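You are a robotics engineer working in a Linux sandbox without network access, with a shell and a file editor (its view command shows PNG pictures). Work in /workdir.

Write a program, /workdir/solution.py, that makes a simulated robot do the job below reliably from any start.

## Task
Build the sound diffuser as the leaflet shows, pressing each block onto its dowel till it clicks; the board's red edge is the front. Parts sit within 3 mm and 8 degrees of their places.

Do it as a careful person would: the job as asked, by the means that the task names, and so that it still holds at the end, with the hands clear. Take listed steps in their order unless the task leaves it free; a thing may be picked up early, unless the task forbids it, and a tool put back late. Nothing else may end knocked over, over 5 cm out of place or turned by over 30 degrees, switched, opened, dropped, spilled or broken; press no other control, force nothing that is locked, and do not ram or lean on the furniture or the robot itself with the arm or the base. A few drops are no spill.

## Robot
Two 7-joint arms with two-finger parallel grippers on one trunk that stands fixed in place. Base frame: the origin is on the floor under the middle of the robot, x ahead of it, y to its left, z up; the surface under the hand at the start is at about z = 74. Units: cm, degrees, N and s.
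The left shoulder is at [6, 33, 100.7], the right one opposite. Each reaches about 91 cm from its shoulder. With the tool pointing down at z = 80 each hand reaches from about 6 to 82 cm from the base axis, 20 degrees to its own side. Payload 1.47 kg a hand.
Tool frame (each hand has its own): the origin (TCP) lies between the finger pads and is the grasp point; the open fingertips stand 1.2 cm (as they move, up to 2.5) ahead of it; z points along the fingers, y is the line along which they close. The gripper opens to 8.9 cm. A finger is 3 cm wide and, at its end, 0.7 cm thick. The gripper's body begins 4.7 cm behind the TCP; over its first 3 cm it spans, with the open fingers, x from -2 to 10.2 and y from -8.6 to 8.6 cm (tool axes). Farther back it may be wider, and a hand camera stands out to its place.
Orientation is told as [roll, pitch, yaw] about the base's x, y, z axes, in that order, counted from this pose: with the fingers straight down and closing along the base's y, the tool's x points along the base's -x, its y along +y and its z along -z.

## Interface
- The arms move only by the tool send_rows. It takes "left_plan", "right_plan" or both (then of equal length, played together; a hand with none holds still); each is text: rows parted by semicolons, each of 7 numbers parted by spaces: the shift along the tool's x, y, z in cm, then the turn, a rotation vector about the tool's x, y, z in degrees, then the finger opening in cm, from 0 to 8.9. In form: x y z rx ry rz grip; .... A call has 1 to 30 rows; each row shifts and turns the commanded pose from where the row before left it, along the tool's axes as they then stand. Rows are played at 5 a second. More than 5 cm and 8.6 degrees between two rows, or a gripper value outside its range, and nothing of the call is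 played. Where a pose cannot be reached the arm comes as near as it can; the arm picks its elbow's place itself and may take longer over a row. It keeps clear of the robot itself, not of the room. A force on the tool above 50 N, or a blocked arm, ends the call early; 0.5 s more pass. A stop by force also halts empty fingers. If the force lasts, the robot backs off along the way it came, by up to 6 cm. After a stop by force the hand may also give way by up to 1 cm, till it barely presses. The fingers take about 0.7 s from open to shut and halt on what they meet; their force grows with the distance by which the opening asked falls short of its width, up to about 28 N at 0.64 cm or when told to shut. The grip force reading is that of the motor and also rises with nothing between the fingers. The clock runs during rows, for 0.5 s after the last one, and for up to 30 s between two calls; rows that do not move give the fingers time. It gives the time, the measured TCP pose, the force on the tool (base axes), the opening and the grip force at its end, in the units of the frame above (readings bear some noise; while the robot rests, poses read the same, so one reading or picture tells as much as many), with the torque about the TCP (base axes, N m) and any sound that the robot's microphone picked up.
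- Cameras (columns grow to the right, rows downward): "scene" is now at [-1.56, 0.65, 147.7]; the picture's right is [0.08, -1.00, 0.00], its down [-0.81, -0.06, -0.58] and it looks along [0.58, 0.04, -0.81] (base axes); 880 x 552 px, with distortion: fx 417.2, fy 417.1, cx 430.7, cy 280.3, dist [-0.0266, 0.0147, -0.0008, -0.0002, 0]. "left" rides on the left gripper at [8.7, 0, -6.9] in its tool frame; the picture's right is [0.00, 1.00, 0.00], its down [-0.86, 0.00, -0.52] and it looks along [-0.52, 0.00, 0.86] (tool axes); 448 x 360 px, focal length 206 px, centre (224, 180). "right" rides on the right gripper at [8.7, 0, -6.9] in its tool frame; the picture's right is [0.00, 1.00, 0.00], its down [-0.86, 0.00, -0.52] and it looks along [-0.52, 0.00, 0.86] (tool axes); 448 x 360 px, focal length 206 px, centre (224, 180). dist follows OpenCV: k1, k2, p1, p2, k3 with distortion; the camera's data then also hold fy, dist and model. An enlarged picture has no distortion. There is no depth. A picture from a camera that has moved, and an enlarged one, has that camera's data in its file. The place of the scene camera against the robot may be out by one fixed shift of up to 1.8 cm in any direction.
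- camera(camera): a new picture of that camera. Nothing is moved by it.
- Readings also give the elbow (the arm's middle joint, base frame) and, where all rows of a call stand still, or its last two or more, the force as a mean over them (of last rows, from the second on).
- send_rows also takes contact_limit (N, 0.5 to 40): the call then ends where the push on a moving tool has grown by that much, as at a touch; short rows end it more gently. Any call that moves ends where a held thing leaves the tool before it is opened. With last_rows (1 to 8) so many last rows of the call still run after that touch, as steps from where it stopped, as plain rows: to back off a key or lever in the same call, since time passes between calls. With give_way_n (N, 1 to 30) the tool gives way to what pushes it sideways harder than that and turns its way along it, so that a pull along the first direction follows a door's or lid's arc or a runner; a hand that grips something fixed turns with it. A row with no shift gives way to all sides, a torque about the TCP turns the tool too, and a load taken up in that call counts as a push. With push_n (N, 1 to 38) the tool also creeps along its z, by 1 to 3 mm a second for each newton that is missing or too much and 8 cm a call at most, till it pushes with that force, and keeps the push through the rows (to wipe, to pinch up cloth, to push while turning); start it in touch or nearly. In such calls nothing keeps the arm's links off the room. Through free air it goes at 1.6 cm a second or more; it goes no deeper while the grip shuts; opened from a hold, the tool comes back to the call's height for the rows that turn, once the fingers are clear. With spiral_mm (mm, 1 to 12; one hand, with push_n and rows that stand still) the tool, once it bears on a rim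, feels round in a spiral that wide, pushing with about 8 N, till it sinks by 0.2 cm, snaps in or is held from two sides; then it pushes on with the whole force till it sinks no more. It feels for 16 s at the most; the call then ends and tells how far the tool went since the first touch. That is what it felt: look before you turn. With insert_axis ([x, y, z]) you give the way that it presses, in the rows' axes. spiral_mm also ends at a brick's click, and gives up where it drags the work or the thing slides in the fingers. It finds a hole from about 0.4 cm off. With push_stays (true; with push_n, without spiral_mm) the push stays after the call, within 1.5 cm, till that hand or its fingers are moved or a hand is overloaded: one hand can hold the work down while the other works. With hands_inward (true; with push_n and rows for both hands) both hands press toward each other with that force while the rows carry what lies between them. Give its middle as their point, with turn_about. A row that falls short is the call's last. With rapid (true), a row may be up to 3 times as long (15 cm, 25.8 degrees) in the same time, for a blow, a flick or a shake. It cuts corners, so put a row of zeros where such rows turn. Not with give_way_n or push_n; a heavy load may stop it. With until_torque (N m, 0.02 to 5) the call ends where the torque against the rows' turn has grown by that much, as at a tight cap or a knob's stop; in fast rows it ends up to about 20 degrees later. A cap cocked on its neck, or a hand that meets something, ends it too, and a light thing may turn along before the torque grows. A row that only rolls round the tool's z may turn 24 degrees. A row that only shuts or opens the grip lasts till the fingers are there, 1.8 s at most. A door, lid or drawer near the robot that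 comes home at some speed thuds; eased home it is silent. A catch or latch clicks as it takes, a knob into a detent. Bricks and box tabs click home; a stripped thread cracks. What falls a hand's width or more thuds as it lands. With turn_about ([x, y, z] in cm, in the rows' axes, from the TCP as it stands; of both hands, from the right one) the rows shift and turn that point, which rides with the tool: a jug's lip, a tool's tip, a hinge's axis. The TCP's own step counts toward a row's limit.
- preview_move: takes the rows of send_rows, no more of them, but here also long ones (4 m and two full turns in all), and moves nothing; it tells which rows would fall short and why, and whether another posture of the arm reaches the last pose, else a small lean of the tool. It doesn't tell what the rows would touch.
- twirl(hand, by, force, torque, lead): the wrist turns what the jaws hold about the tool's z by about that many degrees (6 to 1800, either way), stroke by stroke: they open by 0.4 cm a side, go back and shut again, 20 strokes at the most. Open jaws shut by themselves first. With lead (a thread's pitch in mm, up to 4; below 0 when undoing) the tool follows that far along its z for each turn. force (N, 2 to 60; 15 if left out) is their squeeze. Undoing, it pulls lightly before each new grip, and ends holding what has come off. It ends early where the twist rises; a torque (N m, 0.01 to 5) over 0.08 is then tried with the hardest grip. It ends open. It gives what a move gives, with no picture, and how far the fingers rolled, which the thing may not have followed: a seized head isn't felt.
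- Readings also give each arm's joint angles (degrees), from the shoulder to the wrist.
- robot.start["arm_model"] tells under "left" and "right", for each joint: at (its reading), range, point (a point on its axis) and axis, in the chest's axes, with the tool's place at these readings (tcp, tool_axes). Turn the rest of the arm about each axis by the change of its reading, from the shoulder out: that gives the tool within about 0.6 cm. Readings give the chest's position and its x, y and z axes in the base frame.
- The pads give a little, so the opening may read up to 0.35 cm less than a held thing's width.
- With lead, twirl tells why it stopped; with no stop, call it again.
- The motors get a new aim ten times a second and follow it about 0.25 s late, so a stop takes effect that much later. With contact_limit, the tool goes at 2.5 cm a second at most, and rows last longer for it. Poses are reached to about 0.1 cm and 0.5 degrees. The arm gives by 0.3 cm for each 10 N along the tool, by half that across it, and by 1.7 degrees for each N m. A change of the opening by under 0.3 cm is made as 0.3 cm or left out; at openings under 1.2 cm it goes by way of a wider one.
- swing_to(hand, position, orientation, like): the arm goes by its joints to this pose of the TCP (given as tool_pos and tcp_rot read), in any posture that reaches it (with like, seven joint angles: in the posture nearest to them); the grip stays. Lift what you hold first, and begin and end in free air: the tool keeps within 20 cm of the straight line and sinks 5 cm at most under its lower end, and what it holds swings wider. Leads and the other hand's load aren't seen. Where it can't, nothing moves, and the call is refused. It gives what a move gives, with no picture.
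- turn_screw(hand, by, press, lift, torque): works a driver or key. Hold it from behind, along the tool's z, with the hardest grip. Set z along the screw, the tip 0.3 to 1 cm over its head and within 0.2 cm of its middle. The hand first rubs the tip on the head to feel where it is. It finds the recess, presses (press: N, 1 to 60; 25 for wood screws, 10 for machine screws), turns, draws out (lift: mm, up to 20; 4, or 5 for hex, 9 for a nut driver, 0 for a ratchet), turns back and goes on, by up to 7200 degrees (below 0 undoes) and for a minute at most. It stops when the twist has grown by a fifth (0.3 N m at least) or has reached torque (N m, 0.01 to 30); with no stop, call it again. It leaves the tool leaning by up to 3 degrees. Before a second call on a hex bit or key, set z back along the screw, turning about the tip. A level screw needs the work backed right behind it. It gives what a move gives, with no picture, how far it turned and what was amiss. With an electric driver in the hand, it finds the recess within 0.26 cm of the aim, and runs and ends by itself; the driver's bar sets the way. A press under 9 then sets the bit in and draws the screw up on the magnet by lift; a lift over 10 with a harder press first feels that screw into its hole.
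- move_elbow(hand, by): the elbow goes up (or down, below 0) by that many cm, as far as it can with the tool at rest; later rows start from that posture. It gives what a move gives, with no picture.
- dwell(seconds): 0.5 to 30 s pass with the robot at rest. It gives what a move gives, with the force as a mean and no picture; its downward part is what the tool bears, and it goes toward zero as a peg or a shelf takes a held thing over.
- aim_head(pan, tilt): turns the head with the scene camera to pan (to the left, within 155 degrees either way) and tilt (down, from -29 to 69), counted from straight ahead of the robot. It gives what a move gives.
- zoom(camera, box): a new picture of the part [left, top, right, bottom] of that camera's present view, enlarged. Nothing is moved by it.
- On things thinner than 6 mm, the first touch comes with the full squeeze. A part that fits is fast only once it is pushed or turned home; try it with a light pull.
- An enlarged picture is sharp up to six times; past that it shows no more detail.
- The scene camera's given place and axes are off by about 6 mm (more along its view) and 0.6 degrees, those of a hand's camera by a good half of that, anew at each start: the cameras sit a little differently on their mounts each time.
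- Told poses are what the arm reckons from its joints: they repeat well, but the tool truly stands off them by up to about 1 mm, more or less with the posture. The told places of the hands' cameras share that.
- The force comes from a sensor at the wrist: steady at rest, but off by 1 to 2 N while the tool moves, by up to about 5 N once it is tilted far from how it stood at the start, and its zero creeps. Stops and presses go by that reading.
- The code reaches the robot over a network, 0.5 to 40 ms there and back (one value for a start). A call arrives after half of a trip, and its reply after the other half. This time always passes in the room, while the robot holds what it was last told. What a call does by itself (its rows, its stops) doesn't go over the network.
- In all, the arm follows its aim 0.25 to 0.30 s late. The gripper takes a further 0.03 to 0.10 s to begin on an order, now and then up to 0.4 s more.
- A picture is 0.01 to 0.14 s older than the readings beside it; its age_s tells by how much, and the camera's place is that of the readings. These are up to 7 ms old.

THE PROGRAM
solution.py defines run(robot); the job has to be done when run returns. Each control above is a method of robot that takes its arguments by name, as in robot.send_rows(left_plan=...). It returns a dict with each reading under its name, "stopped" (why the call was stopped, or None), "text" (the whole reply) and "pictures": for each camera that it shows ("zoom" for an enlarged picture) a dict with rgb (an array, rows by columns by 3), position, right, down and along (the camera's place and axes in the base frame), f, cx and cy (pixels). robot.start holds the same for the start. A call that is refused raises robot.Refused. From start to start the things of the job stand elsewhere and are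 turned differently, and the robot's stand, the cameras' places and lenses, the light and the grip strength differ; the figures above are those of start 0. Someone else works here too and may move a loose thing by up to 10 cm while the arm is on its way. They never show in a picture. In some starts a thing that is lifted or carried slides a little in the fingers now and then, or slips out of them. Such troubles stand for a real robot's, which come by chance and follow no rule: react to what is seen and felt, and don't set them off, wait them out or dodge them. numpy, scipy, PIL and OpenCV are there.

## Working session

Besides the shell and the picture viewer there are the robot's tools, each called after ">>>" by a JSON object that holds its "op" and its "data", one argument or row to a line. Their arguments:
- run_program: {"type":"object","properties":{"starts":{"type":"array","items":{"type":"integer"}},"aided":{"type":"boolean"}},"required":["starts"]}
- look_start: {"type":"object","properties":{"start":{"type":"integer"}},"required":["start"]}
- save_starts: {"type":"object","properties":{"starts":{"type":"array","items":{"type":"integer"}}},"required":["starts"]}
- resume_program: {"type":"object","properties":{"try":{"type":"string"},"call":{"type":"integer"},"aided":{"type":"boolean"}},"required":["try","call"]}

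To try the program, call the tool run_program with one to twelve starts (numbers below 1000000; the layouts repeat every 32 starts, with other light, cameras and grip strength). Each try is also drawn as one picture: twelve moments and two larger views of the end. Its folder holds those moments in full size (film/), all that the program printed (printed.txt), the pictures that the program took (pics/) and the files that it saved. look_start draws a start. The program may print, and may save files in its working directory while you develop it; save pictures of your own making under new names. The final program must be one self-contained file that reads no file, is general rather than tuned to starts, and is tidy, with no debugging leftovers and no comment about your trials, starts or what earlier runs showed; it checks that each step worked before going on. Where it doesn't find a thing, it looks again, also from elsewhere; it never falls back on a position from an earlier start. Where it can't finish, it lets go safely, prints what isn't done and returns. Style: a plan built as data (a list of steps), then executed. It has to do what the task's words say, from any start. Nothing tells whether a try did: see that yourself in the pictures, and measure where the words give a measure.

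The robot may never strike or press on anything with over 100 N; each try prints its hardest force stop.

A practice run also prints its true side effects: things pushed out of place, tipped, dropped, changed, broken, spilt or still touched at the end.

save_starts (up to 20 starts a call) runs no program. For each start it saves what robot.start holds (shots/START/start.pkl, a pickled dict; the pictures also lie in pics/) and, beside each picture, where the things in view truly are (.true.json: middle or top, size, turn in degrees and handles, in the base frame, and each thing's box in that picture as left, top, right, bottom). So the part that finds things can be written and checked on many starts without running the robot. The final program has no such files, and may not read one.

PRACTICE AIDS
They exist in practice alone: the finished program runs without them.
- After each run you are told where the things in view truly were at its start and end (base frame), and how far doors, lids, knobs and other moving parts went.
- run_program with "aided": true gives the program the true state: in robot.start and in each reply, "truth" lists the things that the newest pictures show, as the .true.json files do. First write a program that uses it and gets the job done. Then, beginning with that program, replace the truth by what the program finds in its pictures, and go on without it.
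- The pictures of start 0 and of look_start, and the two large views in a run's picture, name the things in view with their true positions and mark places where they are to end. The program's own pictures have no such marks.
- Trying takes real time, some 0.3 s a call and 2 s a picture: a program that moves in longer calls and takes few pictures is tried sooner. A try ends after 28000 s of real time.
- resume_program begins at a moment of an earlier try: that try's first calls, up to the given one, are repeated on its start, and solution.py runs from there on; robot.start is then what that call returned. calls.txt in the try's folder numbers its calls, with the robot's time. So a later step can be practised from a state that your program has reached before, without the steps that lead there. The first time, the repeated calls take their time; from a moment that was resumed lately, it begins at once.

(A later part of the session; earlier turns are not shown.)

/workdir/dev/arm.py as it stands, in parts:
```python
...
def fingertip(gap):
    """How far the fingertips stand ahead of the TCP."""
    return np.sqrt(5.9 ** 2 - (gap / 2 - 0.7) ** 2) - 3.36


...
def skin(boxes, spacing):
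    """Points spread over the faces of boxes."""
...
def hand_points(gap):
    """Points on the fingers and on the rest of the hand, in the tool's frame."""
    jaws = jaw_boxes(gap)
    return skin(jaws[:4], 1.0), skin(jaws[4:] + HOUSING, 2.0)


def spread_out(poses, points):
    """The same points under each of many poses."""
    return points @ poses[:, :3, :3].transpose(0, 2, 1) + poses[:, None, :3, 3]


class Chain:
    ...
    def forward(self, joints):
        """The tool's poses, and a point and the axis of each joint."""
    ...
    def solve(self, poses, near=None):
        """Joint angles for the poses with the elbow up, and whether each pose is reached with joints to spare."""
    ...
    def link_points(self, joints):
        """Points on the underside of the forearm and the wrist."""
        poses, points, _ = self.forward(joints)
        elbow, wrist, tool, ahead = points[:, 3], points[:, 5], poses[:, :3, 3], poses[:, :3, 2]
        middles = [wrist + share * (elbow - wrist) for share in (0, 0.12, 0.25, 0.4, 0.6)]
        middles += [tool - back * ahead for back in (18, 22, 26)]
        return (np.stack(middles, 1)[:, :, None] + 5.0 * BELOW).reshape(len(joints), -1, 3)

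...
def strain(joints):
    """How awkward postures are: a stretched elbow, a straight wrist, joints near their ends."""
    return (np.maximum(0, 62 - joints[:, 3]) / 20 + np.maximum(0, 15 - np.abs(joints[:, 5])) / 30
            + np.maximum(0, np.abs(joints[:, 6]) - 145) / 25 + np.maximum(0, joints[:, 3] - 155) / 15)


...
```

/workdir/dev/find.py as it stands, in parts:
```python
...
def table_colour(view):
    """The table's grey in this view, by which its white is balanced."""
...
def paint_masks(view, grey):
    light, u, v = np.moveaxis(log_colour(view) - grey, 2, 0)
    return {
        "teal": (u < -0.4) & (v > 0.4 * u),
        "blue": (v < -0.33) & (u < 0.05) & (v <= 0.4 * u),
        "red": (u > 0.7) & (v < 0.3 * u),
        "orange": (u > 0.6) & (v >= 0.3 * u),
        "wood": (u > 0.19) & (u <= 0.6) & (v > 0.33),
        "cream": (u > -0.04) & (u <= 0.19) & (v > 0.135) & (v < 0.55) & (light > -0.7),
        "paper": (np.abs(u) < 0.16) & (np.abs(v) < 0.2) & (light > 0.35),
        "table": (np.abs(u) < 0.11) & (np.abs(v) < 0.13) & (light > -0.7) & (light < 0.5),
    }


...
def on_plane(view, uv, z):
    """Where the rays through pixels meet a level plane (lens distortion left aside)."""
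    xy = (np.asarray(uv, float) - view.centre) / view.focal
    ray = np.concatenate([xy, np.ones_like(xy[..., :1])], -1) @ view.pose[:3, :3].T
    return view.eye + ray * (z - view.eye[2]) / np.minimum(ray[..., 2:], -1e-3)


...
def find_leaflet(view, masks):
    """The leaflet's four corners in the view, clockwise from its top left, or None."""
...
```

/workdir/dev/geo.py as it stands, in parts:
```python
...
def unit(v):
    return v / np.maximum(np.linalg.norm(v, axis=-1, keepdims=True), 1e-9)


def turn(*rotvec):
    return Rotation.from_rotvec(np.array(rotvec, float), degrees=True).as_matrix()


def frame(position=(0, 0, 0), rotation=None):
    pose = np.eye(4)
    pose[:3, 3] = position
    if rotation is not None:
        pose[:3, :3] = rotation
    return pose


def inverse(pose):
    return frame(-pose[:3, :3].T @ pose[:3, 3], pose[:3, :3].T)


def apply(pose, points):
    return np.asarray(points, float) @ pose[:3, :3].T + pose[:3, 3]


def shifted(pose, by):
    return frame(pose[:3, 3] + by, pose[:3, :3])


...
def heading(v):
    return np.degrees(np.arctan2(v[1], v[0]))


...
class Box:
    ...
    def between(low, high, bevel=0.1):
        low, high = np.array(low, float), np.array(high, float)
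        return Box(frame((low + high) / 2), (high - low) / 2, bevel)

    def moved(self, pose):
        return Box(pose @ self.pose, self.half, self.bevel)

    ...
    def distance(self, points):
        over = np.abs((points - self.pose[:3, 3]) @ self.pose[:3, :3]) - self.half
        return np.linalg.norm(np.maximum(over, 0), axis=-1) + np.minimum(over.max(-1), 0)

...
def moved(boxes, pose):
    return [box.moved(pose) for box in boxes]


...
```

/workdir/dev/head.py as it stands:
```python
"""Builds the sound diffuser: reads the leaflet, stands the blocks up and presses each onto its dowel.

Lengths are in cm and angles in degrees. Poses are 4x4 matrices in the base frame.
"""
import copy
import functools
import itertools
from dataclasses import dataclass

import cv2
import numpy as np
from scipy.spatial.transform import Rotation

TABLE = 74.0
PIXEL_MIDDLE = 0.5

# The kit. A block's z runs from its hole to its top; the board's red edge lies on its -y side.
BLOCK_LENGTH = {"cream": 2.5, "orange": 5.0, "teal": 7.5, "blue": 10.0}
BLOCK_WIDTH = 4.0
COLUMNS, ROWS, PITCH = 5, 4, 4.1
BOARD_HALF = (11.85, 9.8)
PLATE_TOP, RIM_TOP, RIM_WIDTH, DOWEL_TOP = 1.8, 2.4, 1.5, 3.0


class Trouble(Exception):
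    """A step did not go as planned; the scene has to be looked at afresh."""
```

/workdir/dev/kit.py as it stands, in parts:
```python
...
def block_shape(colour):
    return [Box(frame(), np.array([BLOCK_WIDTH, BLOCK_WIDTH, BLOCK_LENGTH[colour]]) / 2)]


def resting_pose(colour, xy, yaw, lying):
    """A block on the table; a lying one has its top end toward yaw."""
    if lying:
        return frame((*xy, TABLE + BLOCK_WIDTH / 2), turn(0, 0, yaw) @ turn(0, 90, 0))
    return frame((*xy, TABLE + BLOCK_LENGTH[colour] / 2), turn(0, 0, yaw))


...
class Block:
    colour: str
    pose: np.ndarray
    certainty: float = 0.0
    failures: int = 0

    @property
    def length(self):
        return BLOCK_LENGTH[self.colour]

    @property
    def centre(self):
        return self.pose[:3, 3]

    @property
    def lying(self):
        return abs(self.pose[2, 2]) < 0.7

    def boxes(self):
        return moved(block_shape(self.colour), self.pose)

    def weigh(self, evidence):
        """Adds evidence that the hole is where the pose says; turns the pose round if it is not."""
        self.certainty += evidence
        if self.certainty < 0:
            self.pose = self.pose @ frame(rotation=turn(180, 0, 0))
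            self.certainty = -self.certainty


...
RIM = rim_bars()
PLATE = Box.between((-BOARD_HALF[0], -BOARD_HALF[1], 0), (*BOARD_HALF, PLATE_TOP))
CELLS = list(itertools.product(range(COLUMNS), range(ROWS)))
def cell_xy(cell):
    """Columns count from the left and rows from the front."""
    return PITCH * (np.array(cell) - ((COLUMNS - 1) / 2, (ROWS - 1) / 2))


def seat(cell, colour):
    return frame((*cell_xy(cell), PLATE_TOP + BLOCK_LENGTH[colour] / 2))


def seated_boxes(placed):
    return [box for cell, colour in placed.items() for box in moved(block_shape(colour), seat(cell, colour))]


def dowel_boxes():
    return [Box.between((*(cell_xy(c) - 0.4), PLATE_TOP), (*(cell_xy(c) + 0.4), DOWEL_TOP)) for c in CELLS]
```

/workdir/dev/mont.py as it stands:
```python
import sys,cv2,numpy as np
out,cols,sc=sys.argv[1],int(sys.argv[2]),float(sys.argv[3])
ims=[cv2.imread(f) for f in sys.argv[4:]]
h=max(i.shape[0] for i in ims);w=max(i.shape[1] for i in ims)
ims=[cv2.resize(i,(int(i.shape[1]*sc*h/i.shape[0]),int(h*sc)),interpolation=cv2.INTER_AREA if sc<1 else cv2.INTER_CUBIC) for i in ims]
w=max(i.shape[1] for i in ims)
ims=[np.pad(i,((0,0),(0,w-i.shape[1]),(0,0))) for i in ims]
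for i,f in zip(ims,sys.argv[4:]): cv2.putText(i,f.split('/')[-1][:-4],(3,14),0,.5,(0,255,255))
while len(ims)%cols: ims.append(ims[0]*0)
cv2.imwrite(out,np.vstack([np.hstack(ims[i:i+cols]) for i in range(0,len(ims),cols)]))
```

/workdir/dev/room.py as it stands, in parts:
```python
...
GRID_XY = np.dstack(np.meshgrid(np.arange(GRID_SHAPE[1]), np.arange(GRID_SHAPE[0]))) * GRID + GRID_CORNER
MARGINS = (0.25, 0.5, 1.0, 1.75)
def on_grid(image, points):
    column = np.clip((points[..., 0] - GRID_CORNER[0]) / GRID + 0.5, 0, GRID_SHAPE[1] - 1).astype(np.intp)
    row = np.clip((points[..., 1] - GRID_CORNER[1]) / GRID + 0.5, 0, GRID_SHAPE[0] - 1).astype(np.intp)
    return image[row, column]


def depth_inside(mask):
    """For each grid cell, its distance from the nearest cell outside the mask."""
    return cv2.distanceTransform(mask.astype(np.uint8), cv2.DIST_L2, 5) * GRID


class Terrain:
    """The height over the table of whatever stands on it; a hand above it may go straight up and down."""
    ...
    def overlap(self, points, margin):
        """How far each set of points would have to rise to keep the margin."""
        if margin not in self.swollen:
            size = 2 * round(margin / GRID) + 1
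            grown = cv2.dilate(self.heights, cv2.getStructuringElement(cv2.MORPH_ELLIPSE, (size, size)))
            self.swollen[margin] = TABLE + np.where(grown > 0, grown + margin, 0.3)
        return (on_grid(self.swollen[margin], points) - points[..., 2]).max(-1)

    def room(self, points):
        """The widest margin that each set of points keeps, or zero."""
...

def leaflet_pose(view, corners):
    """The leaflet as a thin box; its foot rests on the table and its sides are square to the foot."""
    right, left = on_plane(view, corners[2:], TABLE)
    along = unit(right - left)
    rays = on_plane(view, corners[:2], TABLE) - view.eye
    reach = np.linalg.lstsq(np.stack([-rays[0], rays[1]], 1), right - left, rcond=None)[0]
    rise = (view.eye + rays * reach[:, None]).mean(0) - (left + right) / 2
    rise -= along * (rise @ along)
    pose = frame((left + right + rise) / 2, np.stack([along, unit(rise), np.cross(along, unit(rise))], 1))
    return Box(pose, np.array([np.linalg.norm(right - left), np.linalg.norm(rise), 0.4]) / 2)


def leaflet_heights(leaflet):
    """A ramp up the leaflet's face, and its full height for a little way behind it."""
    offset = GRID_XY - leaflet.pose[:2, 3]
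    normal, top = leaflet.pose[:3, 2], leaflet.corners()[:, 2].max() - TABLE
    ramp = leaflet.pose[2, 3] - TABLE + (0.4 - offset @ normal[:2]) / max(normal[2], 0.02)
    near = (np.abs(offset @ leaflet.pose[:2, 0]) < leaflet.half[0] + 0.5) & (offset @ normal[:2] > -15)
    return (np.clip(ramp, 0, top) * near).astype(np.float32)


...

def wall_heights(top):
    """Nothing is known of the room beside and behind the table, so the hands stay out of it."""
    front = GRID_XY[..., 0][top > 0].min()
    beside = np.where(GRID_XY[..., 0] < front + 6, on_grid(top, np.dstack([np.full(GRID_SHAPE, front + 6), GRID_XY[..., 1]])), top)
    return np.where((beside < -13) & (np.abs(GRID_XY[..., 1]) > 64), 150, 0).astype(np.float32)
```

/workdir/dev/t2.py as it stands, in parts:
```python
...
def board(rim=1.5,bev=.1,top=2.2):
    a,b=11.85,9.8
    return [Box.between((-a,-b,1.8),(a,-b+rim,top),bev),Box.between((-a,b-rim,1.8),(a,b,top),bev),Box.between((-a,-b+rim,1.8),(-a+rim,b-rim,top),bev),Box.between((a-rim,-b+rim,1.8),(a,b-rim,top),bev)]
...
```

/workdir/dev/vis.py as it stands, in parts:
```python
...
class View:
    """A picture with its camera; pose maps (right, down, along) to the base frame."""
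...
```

View /workdir/v/a.png

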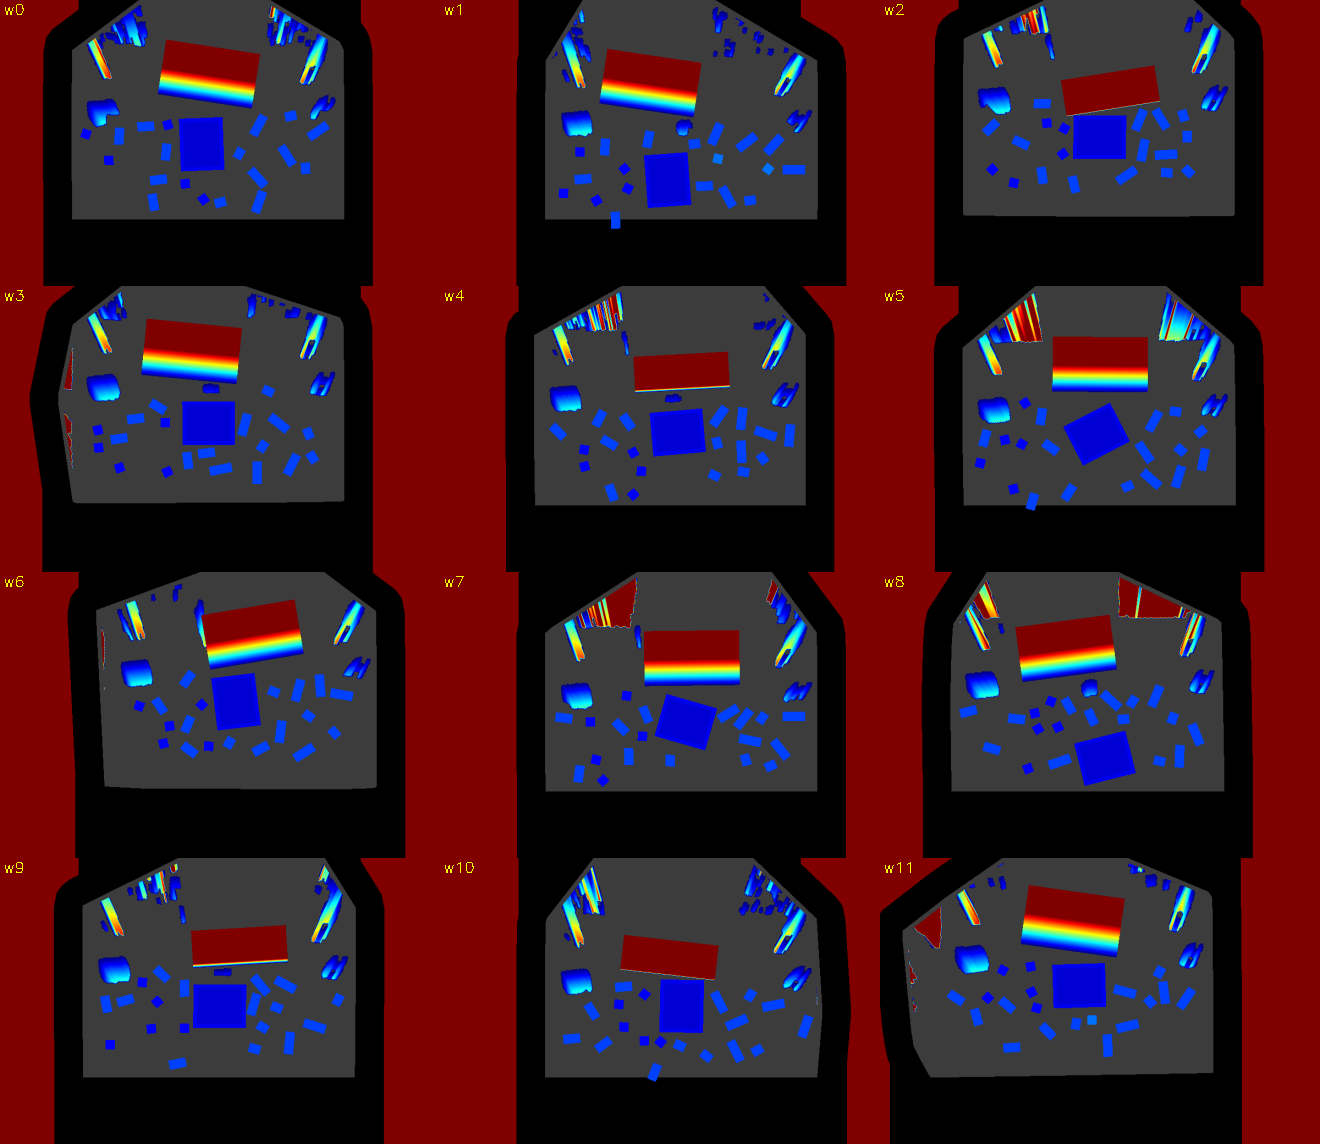

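```bash
cd /workdir && python - <<'E'
s=open('dev/room.py').read()
a=s.index("def leaflet_pose");b=s.index("def leaflet_heights")
s=s[:a]+'''def leaflet_box(view, corners):
    """The leaflet as a thin box: its foot rests on the table and its sides are parallel."""
    top_left, top_right, right, left = on_plane(view, corners, TABLE) - view.eye
    along = unit(right - left)
    rise = np.cross(np.cross(left, top_left), np.cross(right, top_right))
    rise = unit(rise - along * (rise @ along)) * np.sign(rise[2])
    normal = np.cross(along, rise)
    height = max((ray * (left @ normal) / (ray @ normal) - left) @ rise for ray in (top_left, top_right))
    pose = frame(view.eye + (left + right + height * rise) / 2, np.stack([along, rise, normal], 1))
    return Box(pose, np.array([np.linalg.norm(right - left), height, 0.4]) / 2)


'''+s[b:]
a=s.index("def wall_heights")
s=s[:a]+'''def wall_heights(top):
    """Nothing is known of the room beside the table, so the hands go only a little way past its ends."""
    y = GRID_XY[..., 1]
    ends = y[(top > 0) & (GRID_XY[..., 0] < 80)]
    return np.where((y > max(ends.max() + 12, 64)) | (y < min(ends.min() - 12, -64)), 150, 0).astype(np.float32)


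'''
open('dev/room.py','w').write(s)
E
sed -i 's/leaflet_pose/leaflet_box/' dev/t7.py && python dev/t7.py
cat > dev/plan.py <<'E'
# ---------------------------------------------------------------- choosing grasps, places and ways

HOVER = 7.0
QUARTERS = [frame(rotation=turn(0, 0, angle)) for angle in (0, 90, 180, 270)]
SEAT_TILTS = (0, 12, -12, 24, -24, 35, -35, 45, -45)
SEAT_DEPTHS = {2.9: 0.0, 2.0: 0.15, 1.5: 0.5}  # how deep the fingers take a block, and what that costs


@dataclass
class Move:
    """One block carried by one arm. hold and approach are poses of the tool in the block's frame."""
    arm: Arm
    block: Block
    hold: np.ndarray
    approach: np.ndarray
    width: float
    opening: float
    cost: float
    goal: np.ndarray = None
    cell: tuple = None


def pinch(top, width, tilt, depth, offset=0.0):
    """The tool closing along y on a body whose top is so high over its middle; tilt raises the camera."""
    rotation, slant = turn(0, tilt, 0) @ TOOL_DOWN, np.sin(np.radians(tilt))
    tip = np.array([offset - 1.4 * slant, 0, top - depth + 1.5 * abs(slant)])
    return frame(tip - fingertip(width) * rotation[:, 2], rotation)


def raised(poses, height):
    result = np.array(poses)
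    result[..., 2, 3] += height
    return result


def appraise(arm, terrain, poses, gap, hover=HOVER):
    """What it costs to bring the hand down to each pose; infinite where it cannot be done."""
    cost = np.full(len(poses), np.inf)
    fingers, housing = hand_points(round(gap, 1))
    left = np.flatnonzero(np.linalg.norm(poses[:, :3, 3] - arm.chain.shoulder, axis=1) < 92)
    finger_room = terrain.room(spread_out(poses[left], fingers))
    housing_room = terrain.room(spread_out(raised(poses[left], -0.6), housing))
    free = (finger_room > 0) & (housing_room >= 0.5)
    if free.any():
        left = left[free]
        joints, low = arm.chain.solve(poses[left])
        above, high = arm.chain.solve(raised(poses[left], hover), joints)
        clear = terrain.overlap(raised_points(arm.chain.link_points(joints), -1.0), MARGINS[-1]) <= 0
        price = 0.2 / finger_room[free] + 0.7 / housing_room[free] + np.maximum(strain(joints), strain(above))
        cost[left] = np.where(low & high & clear & (np.abs(joints - above).max(1) < 60), price, np.inf)
    return cost


def raised_points(points, height):
    return points + np.multiply.outer(height, UP)[..., None, :]


def upright_frames(block):
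    """The block's four frames that have z up, each with its half sizes along x, y and z."""
    half = block_shape(block.colour)[0].half
    axis = np.abs(block.pose[2, :3]).argmax()
    z, x = np.eye(3)[axis] * np.sign(block.pose[2, axis]), np.eye(3)[(axis + 1) % 3]
    frames = [frame(rotation=np.stack([x, np.cross(z, x), z], 1)) @ quarter for quarter in QUARTERS]
    return [(local, half @ np.abs(local[:3, :3])) for local in frames]


def carrying_grasps(block, leans):
    """Ways to take a block off its rest, as (hold, approach, width, spare opening, cost)."""
    grasps = []
    for local, (long, wide, high) in upright_frames(block):
        if wide > 3.8:
            continue
        offsets = (0, -0.45 * (long - 2), 0.45 * (long - 2)) if long > 3 else (0,)
        for tilt, offset, lean, spare in itertools.product(range(-60, 61, 15), offsets, leans, (1.7, 1.0)):
            depth = min(2 * high - 0.8, 3.2) - abs(lean) / 22
            tool = pinch(high, 2 * wide, tilt, depth, offset)
            if Box(frame(), np.array([long, wide, high])).distance(apply(tool, hand_points(4.0)[1])).min() < 0.5:
                continue
            cost = (abs(tilt) / 120 + abs(offset) / 5 + abs(lean) / 8 + (1.7 - spare)
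                    + 0.5 * (abs(2 * wide - BLOCK_WIDTH) > 0.1))
            grasps.append((local @ tool, local @ frame(rotation=turn(lean, 0, 0)) @ tool, 2 * wide,
                           spare + abs(lean) / 20, cost))
    return grasps


class Planner:
    """Chooses the next move of a block, given the scene as it is known."""

    def __init__(self, scene, caution=1.0, foreseen=None):
        self.scene, self.caution, self.foreseen = scene, caution, foreseen
        self.terrains = {}

    def terrain(self, without=None):
        if without not in self.terrains:
            self.terrains[without] = self.scene.terrain(without, self.caution, self.foreseen)
        return self.terrains[without]

    def doubt(self, block, count):
        """After failures, chance leads to other ways than the one that failed."""
        return self.scene.chance.random(count) * min(block.failures, 3) * 0.6

    def seatings(self, colour, cell):
        """The best pose of the tool that seats a block, with its cost, for each arm, tilt and depth."""
        place, length = self.scene.board @ seat(cell, colour), BLOCK_LENGTH[colour]
        kinds = [(tilt, depth) for tilt in SEAT_TILTS for depth in SEAT_DEPTHS if depth < length - 0.7]
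        poses = np.array([place @ quarter @ pinch(length / 2, BLOCK_WIDTH, *kind) for kind in kinds for quarter in QUARTERS])
        found = {}
        for arm in self.scene.arms:
            costs = appraise(arm, self.terrain(), poses, BLOCK_WIDTH + 1, length + 1.5).reshape(-1, 4)
            for (tilt, depth), cost, choice in zip(kinds, costs, poses.reshape(-1, 4, 4, 4)):
                if cost.min() < np.inf:
                    found[arm, tilt, depth] = (cost.min() + abs(tilt) / 30 + SEAT_DEPTHS[depth], choice[cost.argmin()])
        limit = min((cost for cost, _ in found.values()), default=0) + 1.0 / self.caution
        return {kind: found[kind] for kind in found if found[kind][0] < limit}

    def insertion(self, block, cell, seatings, terrain):
        """The best way to take an upright block straight to its dowel, or None."""
        moves = []
        for arm, spare in itertools.product(self.scene.arms, (1.7, 1.0)):
            options = [(quarter @ pinch(block.length / 2, BLOCK_WIDTH, tilt, depth), *seatings[arm, tilt, depth])
                       for user, tilt, depth in seatings if user is arm for quarter in QUARTERS]
            if options:
                holds = np.array([hold for hold, _, _ in options])
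                costs = appraise(arm, terrain, block.pose @ holds, BLOCK_WIDTH + spare) + self.doubt(block, len(holds))
                moves += [Move(arm, block, hold, hold, BLOCK_WIDTH, BLOCK_WIDTH + spare, cost + price + 1.7 - spare,
                               tool @ inverse(hold), cell)
                          for cost, (hold, price, tool) in zip(costs, options) if cost < np.inf]
        return min(moves, key=lambda move: move.cost, default=None)

    def pickups(self, block, leans=(0,), terrain=None):
        """The ways to take a block that can be done, the best first."""
        grasps, moves = carrying_grasps(block, leans), []
        for opening in sorted({min(width + spare, 8.9) for _, _, width, spare, _ in grasps}):
            alike = [grasp for grasp in grasps if min(grasp[2] + grasp[3], 8.9) == opening]
            poses = block.pose @ np.array([approach for _, approach, *_ in alike])
            for arm in self.scene.arms:
                costs = appraise(arm, terrain or self.terrain(block), poses, opening) + self.doubt(block, len(poses))
                moves += [Move(arm, block, hold, approach, width, opening, cost + price)
                          for cost, (hold, approach, width, _, price) in zip(costs, alike) if cost < np.inf]
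        return sorted(moves, key=lambda move: move.cost)

    def spots(self, move, takers, avoid):
        """Free places on the table, each with a cost, that the arm and one of the takers reach."""
        terrain = self.terrain(move.block)
        xy = GRID_XY[::6, ::6].reshape(-1, 2)
        free = on_grid(depth_inside(terrain.heights == 0), xy)
        reach = np.linalg.norm(xy - move.arm.chain.shoulder[:2], axis=1)
        handy = np.min([np.abs(np.linalg.norm(xy - arm.chain.shoulder[:2], axis=1) - 52) for arm in takers], 0)
        cost = (0.2 * np.maximum(11 - free, 0) + 0.015 * np.linalg.norm(xy - move.block.centre[:2], axis=1)
                + 0.1 * np.maximum(handy - 8, 0) + 0.1 * np.maximum(np.abs(reach - 55) - 12, 0))
        good = (free > 4.8) & (on_grid(self.scene.top, xy) > 6) & (handy < 17) & (reach > 34) & (reach < 80)
        for place in avoid:
            good &= np.linalg.norm(xy - place[:2], axis=1) > 14
        chosen = []
        for k in np.flatnonzero(good)[np.argsort(cost[good])]:
            if len(chosen) < 20 and all(np.linalg.norm(xy[k] - other) > 4 for other, _ in chosen):
                chosen.append((xy[k], cost[k]))
        return chosen

    def rests(self, move, lying, takers, avoid=()):
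        """The move with goals on the table, the best first. A block is laid with its top toward the arm."""
        goals, prices, colour = [], [], move.block.colour
        for xy, cost in self.spots(move, takers, avoid):
            inward = heading(move.arm.chain.shoulder[:2] - xy)
            if lying:
                options = [(resting_pose(colour, xy, inward + angle, True) @ quarter, abs(angle) / 60)
                           for angle in (0, 25, -25, 50, -50) for quarter in QUARTERS]
            else:
                options = [(resting_pose(colour, xy, inward + angle, False), 0) for angle in range(0, 360, 30)]
            goals += [goal for goal, _ in options]
            prices += [cost + extra for _, extra in options]
        if not goals:
            return []
        goals, terrain = np.array(goals), self.terrain(move.block)
        tools = goals @ move.hold
        fit = (tools[:, 2, 2] < -0.2) & (np.abs(tools[:, 2, 1]) < 0.4)
        fit[fit] = terrain.overlap(spread_out(raised(goals[fit], 0.4), skin(block_shape(colour), 2.0)), 1.0) <= 0
        goals, tools, prices = goals[fit], tools[fit], np.array(prices)[fit]
        costs = prices + appraise(move.arm, terrain, tools, min(move.width + 1.5, 8.9)) + 1.5 * (1 + tools[:, 2, 2])
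        costs += self.doubt(move.block, len(costs))
        return [dataclasses.replace(move, goal=goals[k], cost=move.cost + costs[k])
                for k in np.argsort(costs)[:6] if costs[k] < np.inf]

    def relocations(self, block, lying, takers=None, avoid=(), leans=(0,)):
        """Moves that leave the block standing or lying at a handy place, the best first."""
        pickups = self.pickups(block, leans)
        if not lying:
            pickups = [move for move in pickups if move.hold[2, 2] < -0.2 and abs(move.hold[2, 1]) < 0.1]
        moves, tried, fruitful = [], [], 0
        for pickup in pickups:
            if fruitful < 4 and not any(pickup.arm is arm and np.allclose(pickup.hold, hold) for arm, hold in tried):
                tried.append((pickup.arm, pickup.hold))
                found = self.rests(pickup, lying, takers or [pickup.arm], avoid)
                moves += found
                fruitful += bool(found)
        return sorted(moves, key=lambda move: move.cost)

    def staging(self, block, cell, seatings):
        """The best way to stand a block where it can be taken to its dowel, or None."""
        rated = []
        for move in self.relocations(block, False, list(dict.fromkeys(arm for arm, _, _ in seatings))):
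            sequel = len(rated) < 4 and self.insertion(Block(block.colour, move.goal), cell, seatings, self.terrain(block))
            if sequel:
                rated.append((move.cost + sequel.cost, move))
        return min(rated, key=lambda pair: pair[0])[1] if rated else None

    def fetching(self, block, avoid=(), lying_only=False):
        """Any move that brings a block to a free and handy place, or None."""
        for lying, leans in ((False, (0,)), (True, (0,)), (True, (12, -12, 22, -22)))[lying_only:]:
            moves = self.relocations(block, lying, avoid=avoid, leans=leans)
            if moves:
                return moves[0]
        return None

    def next_move(self, colour, cell):
        """The next move toward filling the cell, or None."""
        seatings = self.seatings(colour, cell)
        blocks = sorted((block for block in self.scene.blocks if block.colour == colour),
                        key=lambda block: (block.failures, block.centre[0]))
        if not seatings:
            return None
        direct = [self.insertion(block, cell, seatings, self.terrain(block)) for block in blocks if block.upright]
        if any(direct):
            return min(filter(None, direct), key=lambda move: move.cost + move.block.failures)
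        stagings = (self.staging(block, cell, seatings) for block in blocks)
        fetchings = (self.fetching(block, lying_only=True) for block in blocks)
        return next(filter(None, itertools.chain(stagings, fetchings)), None)

    def clearing(self, colour, cell):
        """A move that takes another block away from those of this colour or from the cell, or None."""
        places = [block.centre for block in self.scene.blocks if block.colour == colour]
        places = places if self.seatings(colour, cell) else [(self.scene.board @ seat(cell, colour))[:3, 3]]
        near = [(min(np.linalg.norm(block.centre - place) for place in places), block) for block in self.scene.blocks]
        blocks = [block for distance, block in sorted(near, key=lambda pair: pair[0]) if 0 < distance < 20]
        return next(filter(None, (self.fetching(block, places) for block in blocks)), None)


def viewpoints(arm, terrain, target, distance):
    """Poses of the tool from which its camera looks at the target, the easiest first."""
    outward = heading(target - arm.chain.shoulder)
    sight = arm.mount[:3, :3] @ unit(np.array([0, -0.2, 1]))
    poses = []
    for tilt, spin in itertools.product((-15, 0, 15, 30, 45), range(0, 360, 30)):
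        rotation = turn(0, 0, outward) @ turn(0, -tilt, 0) @ turn(0, 0, spin) @ TOOL_DOWN
        poses.append(frame(target - rotation @ (arm.mount[:3, 3] + distance * sight), rotation))
    poses = np.array([pose for pose in poses if (pose[:3, :3] @ sight)[2] < -0.6])
    costs = appraise(arm, terrain, raised(poses, -3.0), arm.grip, 4.0)
    return [poses[k] for k in np.argsort(costs) if costs[k] < 2.5]


def outer_points(arm):
    """Points on the hand and on what it holds, in the tool's frame."""
    points = list(hand_points(round(arm.gap, 1)))
    if arm.held:
        points.append(apply(inverse(arm.held.hold), skin(block_shape(arm.held.block.colour), 1.5)))
    return np.vstack(points)


def above(arm, terrain, pose, least):
    """The pose raised by at least so much, and so far that the hand is well clear of everything."""
    needed = terrain.overlap(apply(pose, outer_points(arm)), MARGINS[-1])
    return raised(pose, max(least, needed))


def route(arm, terrain, goal):
    """Postures by which the arm swings to the goal clear of everything, or None."""
    chain, points = arm.chain, outer_points(arm)

    def ladder(pose, joints):
        inward = unit((chain.shoulder - pose[:3, 3]) * (1, 1, 0))
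        far = np.linalg.norm((chain.shoulder - pose[:3, 3])[:2]) > 60
        poses = np.array([shifted(pose, height * (UP + 0.4 * far * inward)) for height in (5, 11, 18, 26)])
        postures, reached = chain.solve(poses, [joints] * len(poses))
        return [[]] + [[posture] for posture in postures[reached]]

    def clear(postures):
        path = np.vstack([np.linspace(a, b, int(np.abs(b - a).max() / 1.5) + 2) for a, b in itertools.pairwise(postures)])
        poses = chain.forward(path)[0]
        from_ends = np.min([np.linalg.norm(poses[:, :2, 3] - poses[k, :2, 3], axis=1) for k in (0, -1)], 0)
        lowered = raised(poses, -np.minimum(0.3 * from_ends, 2.5))
        return (terrain.overlap(spread_out(lowered, points), 1.0).max() <= 0
                and terrain.overlap(chain.link_points(path), 1.0).max() <= 0)

    for near in (None, [arm.joints]):
        (end,), (reached,) = chain.solve(goal[None], near)
        if reached:
            ups, downs = ladder(arm.pose, arm.joints), ladder(goal, end)
            for i, j in sorted(itertools.product(range(len(ups)), range(len(downs))), key=sum):
                postures = [arm.joints, *ups[i], *downs[j], end]
                if clear(postures):
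                    return [posture for a, b in itertools.pairwise(postures) for posture in short_swings(chain, a, b)]
    return None


def short_swings(chain, start, end):
    """The swing cut into pieces that keep near their straight lines."""
    path = chain.forward(np.linspace(start, end, 9))[0][:, :3, 3]
    stray = np.linalg.norm(path - np.linspace(path[0], path[-1], 9), axis=1).max()
    if stray < 12 and path[:, 2].min() > path[[0, -1], 2].min() - 3:
        return [end]
    return short_swings(chain, start, (start + end) / 2) + short_swings(chain, (start + end) / 2, end)


E
python - <<'E'
s=open('/workdir/dev/kit.py').read()
s=s.replace('''    def boxes(self):
        return moved(block_shape''','''    @property
    def upright(self):
        return self.pose[2, 2] > 0.97

    def boxes(self):
        return moved(block_shape''')
s=s.replace('''def dowel_boxes():
    return [Box.between((*(cell_xy(c) - 0.4), PLATE_TOP), (*(cell_xy(c) + 0.4), DOWEL_TOP)) for c in CELLS]''','''DOWELS = [Box.between((*(cell_xy(c) - 0.4), PLATE_TOP), (*(cell_xy(c) + 0.4), DOWEL_TOP)) for c in CELLS]''')
open('/workdir/dev/kit.py','w').write(s)
s=open('/workdir/dev/head.py').read()
s=s.replace("import copy\n","import copy\nimport dataclasses\n")
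open('/workdir/dev/head.py','w').write(s)
E
python --version
cat > dev/t8.py <<'E'
import pickle,time,os,sys
for f in ('head','geo','vis','kit','find','arm','room','plan'): exec(open(f'dev/{f}.py').read())
np.set_printoptions(precision=1,suppress=True,linewidth=150)
def note_reply(*a):pass
class R: pass
PAT={(i,3-j):{'t':'teal','c':'cream','b':'blue','o':'orange'}[c] for j,r in enumerate('tcbot ob.cb botbc ctcot'.split()) for i,c in enumerate(r) if c!='.'}
class Sc:
    def terrain(s,without=None,caution=1,foreseen=None):
        return Terrain(np.maximum(s.ground,s.cl*caution),moved(RIM+[PLATE]+DOWELS+seated_boxes(foreseen or s.placed),s.board)+[x for b in s.blocks if b is not without for x in b.boxes()])
def tilt(p): return np.degrees(np.arccos(-p[2,2]))*np.sign(p[2,0]+1e-6)
for n in map(int,sys.argv[1:]):
    L=pickle.load(open(f'v/lay{n}.pkl','rb'));r=R();r.start=pickle.load(open(f'shots/{n}/start.pkl','rb'))
    s=Sc();s.arms=[Arm(r,'left'),Arm(r,'right')];s.board=L['board'];s.top=L['top'];s.cl=L['cl'];s.placed={};s.chance=np.random.default_rng(0)
    s.ground=np.maximum(leaflet_heights(Box(*L['leaf'])),wall_heights(s.top));s.blocks=[Block(c,p) for c,p in L['blocks']]
    for b in s.blocks:
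        t=min(L['truth'],key=lambda t:np.linalg.norm(b.centre-t['centre']))
        if b.lying and np.linalg.norm(b.centre-t['centre'])<2 and np.cos(np.radians(heading(b.pose[:3,2])-t['yaw']))<0:b.weigh(-1)
    out=[];t0=time.time()
    for colour in BLOCK_LENGTH:
        for cell in sorted([c for c in PAT if PAT[c]==colour],key=lambda c:-(s.board@seat(c,colour))[0,3]):
            o=''
            for k in range(6):
                m=Planner(s).next_move(colour,cell)
                if not m: o+='~';m=Planner(s,.4).next_move(colour,cell)
                if not m: o+='#';m=Planner(s).clearing(colour,cell)
                if not m: o+='FAIL';break
                o+='%s%s%.0f/%.0f '%(m.arm.name[0],'I' if m.cell else 'S' if m.goal[2,2]>.9 else 'L',tilt(m.block.pose@m.approach),tilt(m.goal@m.hold))
                if m.cell: s.blocks.remove(m.block);break
                m.block.pose=m.goal
            s.placed[cell]=colour;out.append(colour[0]+':'+o)
    print(n,'%.0fs'%(time.time()-t0),'|'.join(out))
E
python dev/t8.py 0 6
```

```text
0 19 leaf [91.58  5.58 87.18] [42.2  30.24  0.4 ] lean 29.4 0.13
1 19 leaf [87.48  4.91 87.22] [42.25 30.33  0.4 ] lean 29.3 0.13
2 19 leaf [80.52 -6.16 97.61] [42.02 50.02  0.4 ] lean -19.2 0.11
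3 19 leaf [95.55 13.22 87.04] [42.45 30.32  0.4 ] lean 30.7 0.11
4 19 leaf [ 84.2  -10.3   91.13] [42.06 34.35  0.4 ] lean 4.4 0.10
5 19 leaf [89.57 -0.17 87.3 ] [42.28 30.46  0.4 ] lean 29.1 0.11
6 19 leaf [ 96.81 -15.65  87.14] [42.1  30.16  0.4 ] lean 29.4 0.11
7 19 leaf [ 86.07 -14.66  87.26] [42.26 30.34  0.4 ] lean 29.0 0.11
8 19 leaf [90.52 14.69 87.2 ] [42.24 30.31  0.4 ] lean 29.4 0.11
9 19 leaf [84.85 -9.26 92.87] [42.13 38.3   0.4 ] lean 9.8 0.11
10 19 leaf [78.04 -3.67 93.66] [42.24 39.61  0.4 ] lean -7.1 0.10
11 19 leaf [96.61 12.93 86.68] [43.07 30.51  0.4 ] lean 33.8 0.12
Python 3.13.15
0 14s c:lI12/12 |c:lI0/0 |c:lI0/0 |c:lI0/0 |c:lI0/0 |o:rS-30/60 lI12/12 |o:rS-15/75 lI0/0 |o:rS-30/60 lI0/0 |o:rS-15/75 lI0/0 |t:lS-15/75 lI24/24 |t:lS-30/60 lI12/12 |t:lS-15/75 lI0/0 |t:lS60/-30 lI0/0 |t:lS-30/60 lI0/0 |b:lS45/-45 lI12/12 |b:lS-30/60 lI12/12 |b:rS45/-45 rI24/24 |b:rS60/-30 lI0/0 |b:rS45/-45 rI0/0 
6 17s c:rI24/24 |c:rI24/24 |c:lI-12/-12 |c:lI24/24 |c:lI12/12 |o:lS60/-30 rI24/24 |o:rS60/-30 rI-35/-35 |o:rS-15/75 rI0/0 |o:rL-15/-15 rL0/0 rL0/0 rL0/0 rL0/0 rL0/0 |t:lS-30/60 rI24/24 |t:rS45/-45 rI24/24 |t:lS45/-45 lI45/45 |t:lS-30/60 lI-24/-24 |t:lS60/-30 lInan/0 |b:rS-30/60 rI35/35 |b:rS60/-30 rI35/35 |b:rS30/-60 rI12/12 |b:rS60/-30 rI12/12 |b:rS60/-30 rI0/0 /workdir/dev/t8.py:10: RuntimeWarning: invalid value encountered in arccos
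  def tilt(p): return np.degrees(np.arccos(-p[2,2]))*np.sign(p[2,0]+1e-6)
```

```bash
cd /workdir && cat > dev/t9.py <<'E'
import pickle,os
for f in ('head','geo','vis','kit','find','arm','room'): exec(open(f'dev/{f}.py').read())
fs=[]
for s in (2,4,9,10):
    S=pickle.load(open(f'runs/005_start{s}/survey.pkl','rb'));grey=table_colour(View(S['scene']))
    zf=View(S['zf']);M=paint_masks(zf,grey);L=find_leaflet(zf,M);im=zf.rgb[...,::-1].copy();im[M['paper']]//=2
    cv2.polylines(im,[L.astype(np.int32)],1,(0,0,255),1);cv2.imwrite(f'v/w{s}.png',im);fs.append(f'v/w{s}.png');print(L.ravel())
os.system('python dev/mont.py v/a.png 2 0.55 '+' '.join(fs))
E
python dev/t9.py
sed -i "s/if not m: o+='~';/if k==2: print({(a.name,t,d):round(v[0],1) for (a,t,d),v in Planner(s).seatings(colour,cell).items()},[b.centre for b in s.blocks if b.colour==colour])\n                if not m: o+='~';/; s/np.arccos(-p\[2,2\])/np.arccos(min(1,-p[2,2]))/" dev/t8.py; python dev/t8.py 6 | cut -c1-400
```

```text
[2.5964908e+02 7.6293945e-06 8.2419031e+02 0.0000000e+00 6.5834491e+02
 3.4235239e+02 3.1133136e+02 3.8043924e+02]
[298.73505   48.028683 890.71454  -11.295485 782.63995  397.3615
 331.30496  421.49704 ]
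[299.16522   75.1581   858.12396  -30.705296 741.06946  414.53937
 313.63574  419.11084 ]
[223.97061   32.189884 917.4109   -32.693417 734.59436  418.
 267.56497  418.      ]
{('left', 0, 2.9): np.float64(1.7), ('left', 0, 2.0): np.float64(1.5), ('left', 0, 1.5): np.float64(1.7), ('left', 12, 2.9): np.float64(1.2), ('left', 12, 2.0): np.float64(1.4), ('left', 12, 1.5): np.float64(1.5), ('left', -12, 2.9): np.float64(1.2), ('left', -12, 2.0): np.float64(1.4), ('left', -12, 1.5): np.float64(1.5), ('left', 24, 2.9): np.float64(1.6), ('left', 24, 2.0): np.float64(1.8), ('l
6 16s c:rI24/24 |c:rI24/24 |c:lI-12/-12 |c:lI24/24 |c:lI12/12 |o:lS60/-30 rI24/24 |o:rS60/-30 rI-35/-35 |o:rS-15/75 rI0/0 |o:rL-15/-15 rL0/0 rL0/0 rL0/0 rL0/0 rL0/0 |t:lS-30/60 rI24/24 |t:rS45/-45 rI24/24 |t:lS45/-45 lI45/45 |t:lS-30/60 lI-24/-24 |t:lS60/-30 lI0/0 |b:rS-30/60 rI35/35 |b:rS60/-30 rI35/35 |b:rS30/-60 rI12/12 |b:rS60/-30 rI12/12 |b:rS60/-30 rI0/0 
```

View /workdir/v/a.png

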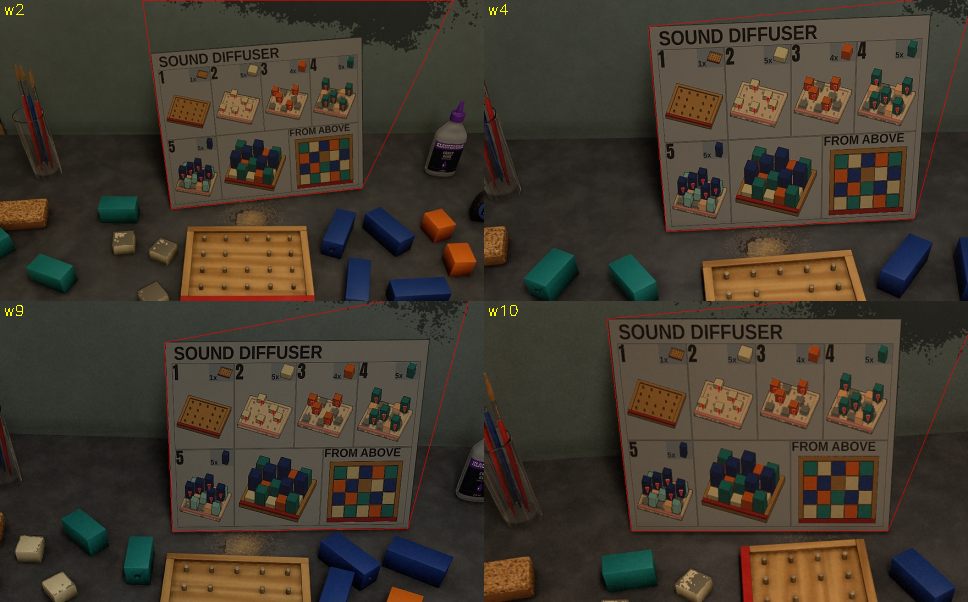

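```bash
cd /workdir && sed -i 's/& (light > 0.35),/\& (light > 0.7),/' dev/find.py && python - <<'E'
s=open('dev/plan.py').read()
s=s.replace('''    def fetching(self, block, avoid=(), lying_only=False):''','''    def fetching(self, block, avoid=()):''')
s=s.replace('''(True, (12, -12, 22, -22)))[lying_only:]:''','''(True, (12, -12, 22, -22))):''')
s=s.replace('''(self.fetching(block, lying_only=True) for block in blocks)''','''(self.fetching(block) for block in blocks if not block.upright)''')
open('dev/plan.py','w').write(s)
s=open('dev/t8.py').read()
s='\n'.join(l for l in s.split('\n') if 'if k==2' not in l)
open('dev/t8.py','w').write(s)
E
python dev/t7.py; (python dev/t8.py 1 2 3 4 5 > v/o1.txt & python dev/t8.py 6 7 8 9 10 11 > v/o2.txt; wait); cat v/o1.txt v/o2.txt | sed 's/c:.I0\/0 |//g'
```

```text
0 19 leaf [91.73  5.58 87.1 ] [42.14 30.13  0.4 ] lean 29.6 0.12
1 19 leaf [87.68  4.9  87.1 ] [42.2  30.19  0.4 ] lean 29.8 0.11
2 19 leaf [96.14 -3.8  87.17] [42.12 30.18  0.4 ] lean 29.3 0.10
3 19 leaf [95.67 13.25 86.97] [42.31 30.15  0.4 ] lean 30.6 0.10
4 19 leaf [ 90.37 -10.02  87.14] [42.09 30.1   0.4 ] lean 29.2 0.10
5 19 leaf [89.86 -0.14 87.14] [42.2  30.29  0.4 ] lean 29.8 0.10
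6 19 leaf [ 96.96 -15.66  87.07] [42.01 30.03  0.4 ] lean 29.5 0.11
7 19 leaf [ 86.27 -14.67  87.16] [42.19 30.2   0.4 ] lean 29.4 0.10
8 19 leaf [90.72 14.72 87.1 ] [42.17 30.17  0.4 ] lean 29.8 0.10
9 19 leaf [89.14 -9.03 87.16] [42.17 30.2   0.4 ] lean 29.4 0.10
10 19 leaf [87.87 -4.83 87.08] [42.21 30.12  0.4 ] lean 29.7 0.11
11 19 leaf [96.74 12.93 86.62] [42.93 30.34  0.4 ] lean 33.7 0.12
1 13s c:lI12/12 |o:rI0/0 |o:rI0/0 |o:rS-15/75 rI0/0 |o:rS-15/75 rI0/0 |t:rS-30/60 lI0/0 |t:rS-15/75 lI0/0 |t:lS-30/60 lI0/0 |t:lS60/-30 lI0/0 |t:rS-15/75 lI0/0 |b:rS-30/60 rI0/0 |b:rS45/-45 rI0/0 |b:rS-15/75 rI0/0 |b:rS45/-45 rI0/0 |b:rS45/-45 rI0/0 
2 14s c:lI24/24 |c:lI12/12 |c:lI12/12 |o:rS-15/75 rI12/12 |o:rS-15/75 rI24/24 |o:rS-30/60 rI12/12 |o:rS60/-30 rI0/0 |t:rS-30/60 lI12/12 |t:lS-30/60 rI12/12 |t:lS-30/60 lI12/12 |t:lS-30/60 lI0/0 |t:lL22/0 lS60/-30 lI12/12 |b:lS45/-45 lI24/24 |b:rS30/-60 lI12/12 |b:lS60/-30 rI12/12 |b:rS-15/75 lI0/0 |b:rS-30/60 rI0/0 
3 13s c:lI12/12 |c:lI12/12 |o:rS-30/60 rI24/24 |o:rS-15/75 lI0/0 |o:rS-30/60 lI0/0 |o:rS-30/60 rI0/0 |t:rS45/-45 rI24/24 |t:lS-30/60 lI12/12 |t:lS45/-45 lI0/0 |t:lL12/0 rS-30/60 lI0/0 |t:lL0/0 lS60/-30 lI0/0 |b:rS-30/60 lI24/24 |b:lS-30/60 rI12/12 |b:lS45/-45 lI12/12 |b:rS-15/75 rI-12/-12 |b:rL-26/-15 rS60/-30 lI0/0 
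4 17s o:rS-30/60 rI0/0 |o:rS-15/75 rI0/0 |o:rS-15/75 lI0/0 |o:rL0/0 rL0/0 rL0/0 rL0/0 rL0/0 rL0/0 |t:rS-15/75 rI0/0 |t:lS-30/60 lI12/12 |t:lS-30/60 lI12/12 |t:lS-30/60 rI12/12 |t:lS-15/75 lI0/0 |b:rS-15/75 rI12/12 |b:rS-30/60 rI0/0 |b:rS45/-45 rI0/0 |b:rS60/-30 rI0/0 |b:rS-15/75 rI0/0 
5 14s c:lI-12/-12 |c:lI12/12 |c:lI12/12 |o:lS60/-30 rI12/12 |o:rS60/-30 lI0/0 |o:rS-15/75 rI0/0 |o:rS-30/60 rI0/0 |t:rS-30/60 rI12/12 |t:rS-30/60 lI0/0 |t:lS-30/60 lI12/12 |t:lS-30/60 lI0/0 |t:lS60/-30 lI0/0 |b:lS-15/75 rI12/12 |b:lS60/-30 lI12/12 |b:rS60/-30 rI0/0 |b:rS-15/75 lI0/0 |b:rS45/-45 rI0/0 
6 16s c:rI24/24 |c:rI24/24 |c:lI-12/-12 |c:lI24/24 |c:lI12/12 |o:lS60/-30 rI24/24 |o:rS60/-30 rI-35/-35 |o:rS-15/75 rI0/0 |o:rL-15/-15 rL0/0 rL0/0 rL0/0 rL0/0 rL0/0 |t:lS-30/60 rI24/24 |t:rS45/-45 rI24/24 |t:lS45/-45 lI45/45 |t:lS-30/60 lI-24/-24 |t:lS60/-30 lI0/0 |b:rS-30/60 rI35/35 |b:rS60/-30 rI35/35 |b:rS30/-60 rI12/12 |b:rS60/-30 rI12/12 |b:rS60/-30 rI0/0 
7 15s c:lI24/24 |c:lI12/12 |o:rS-30/60 rI0/0 |o:lS-30/60 rI0/0 |o:rS-30/60 rI0/0 |o:rS-15/75 rI0/0 |t:lS-30/60 lI24/24 |t:rS-30/60 rI0/0 |t:lS-30/60 lI12/12 |t:lS-30/60 lI0/0 |t:lS-15/75 rI0/0 |b:rS-30/60 rI0/0 |b:rS-30/60 rI0/0 |b:rS60/-30 rI0/0 |b:rL26/15 rS60/-30 rI0/0 |b:rL-15/-15 rS60/-30 rI0/0 
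8 17s o:lS-15/75 lI0/0 |o:rS-30/60 rI0/0 |o:rS-30/60 rI0/0 |o:rS-30/60 rI0/0 |t:lS-30/60 lI0/0 |t:lS-30/60 lI0/0 |t:lS45/-45 lI0/0 |t:lS-15/75 lI0/0 |t:lS-15/75 lI0/0 |b:rS-30/60 rI0/0 |b:rS-30/60 rI0/0 |b:rS45/-45 rI0/0 |b:lL0/0 rS45/-45 lI0/0 |b:rL-15/-15 rS60/-30 rI0/0 
9 16s o:lS-30/60 rI0/0 |o:rS-15/75 lI0/0 |o:rS-15/75 lI0/0 |o:rS60/-30 rI0/0 |t:rS-30/60 lI0/0 |t:lS60/-30 lI24/24 |t:lS60/-30 lI0/0 |t:lS45/-45 lI0/0 |t:lL12/0 lS60/-30 lI0/0 |b:lS60/-30 rI12/12 |b:rS45/-45 rI12/12 |b:rS45/-45 rI0/0 |b:rL-26/-15 rS60/-30 rI12/12 |b:rL-15/-15 rS60/-30 rI0/0 
10 14s c:rI12/12 |o:lS-30/60 rI0/0 |o:rS-15/75 rI0/0 |o:lS-30/60 lI0/0 |o:rS-15/75 rI0/0 |t:rS-30/60 rI0/0 |t:rS-30/60 rI0/0 |t:lS-30/60 lI12/12 |t:lS-30/60 lI0/0 |t:lS-15/75 lI12/12 |b:rS-15/75 rI12/12 |b:rS60/-30 rI0/0 |b:rS-30/60 rI0/0 |b:rS45/-45 rI0/0 |b:rS-15/75 rI0/0 
11 13s c:lI12/12 |c:lI12/12 |c:lI24/24 |c:lI12/12 |o:lI24/24 |o:rS-30/60 lI12/12 |o:rS-15/75 lI0/0 |o:rL-15/-15 rS60/-30 rI12/12 |t:lS-30/60 lI35/35 |t:lS-30/60 lI12/12 |t:lS60/-30 lI12/12 |t:lS-30/60 lI0/0 |t:lS-30/60 lI0/0 |b:rS-30/60 lI24/24 |b:lS-30/60 lI24/24 |b:rS-15/75 lI12/12 |b:rS-15/75 rI45/45 |b:rL0/0 lS60/-30 lI0/0 
```

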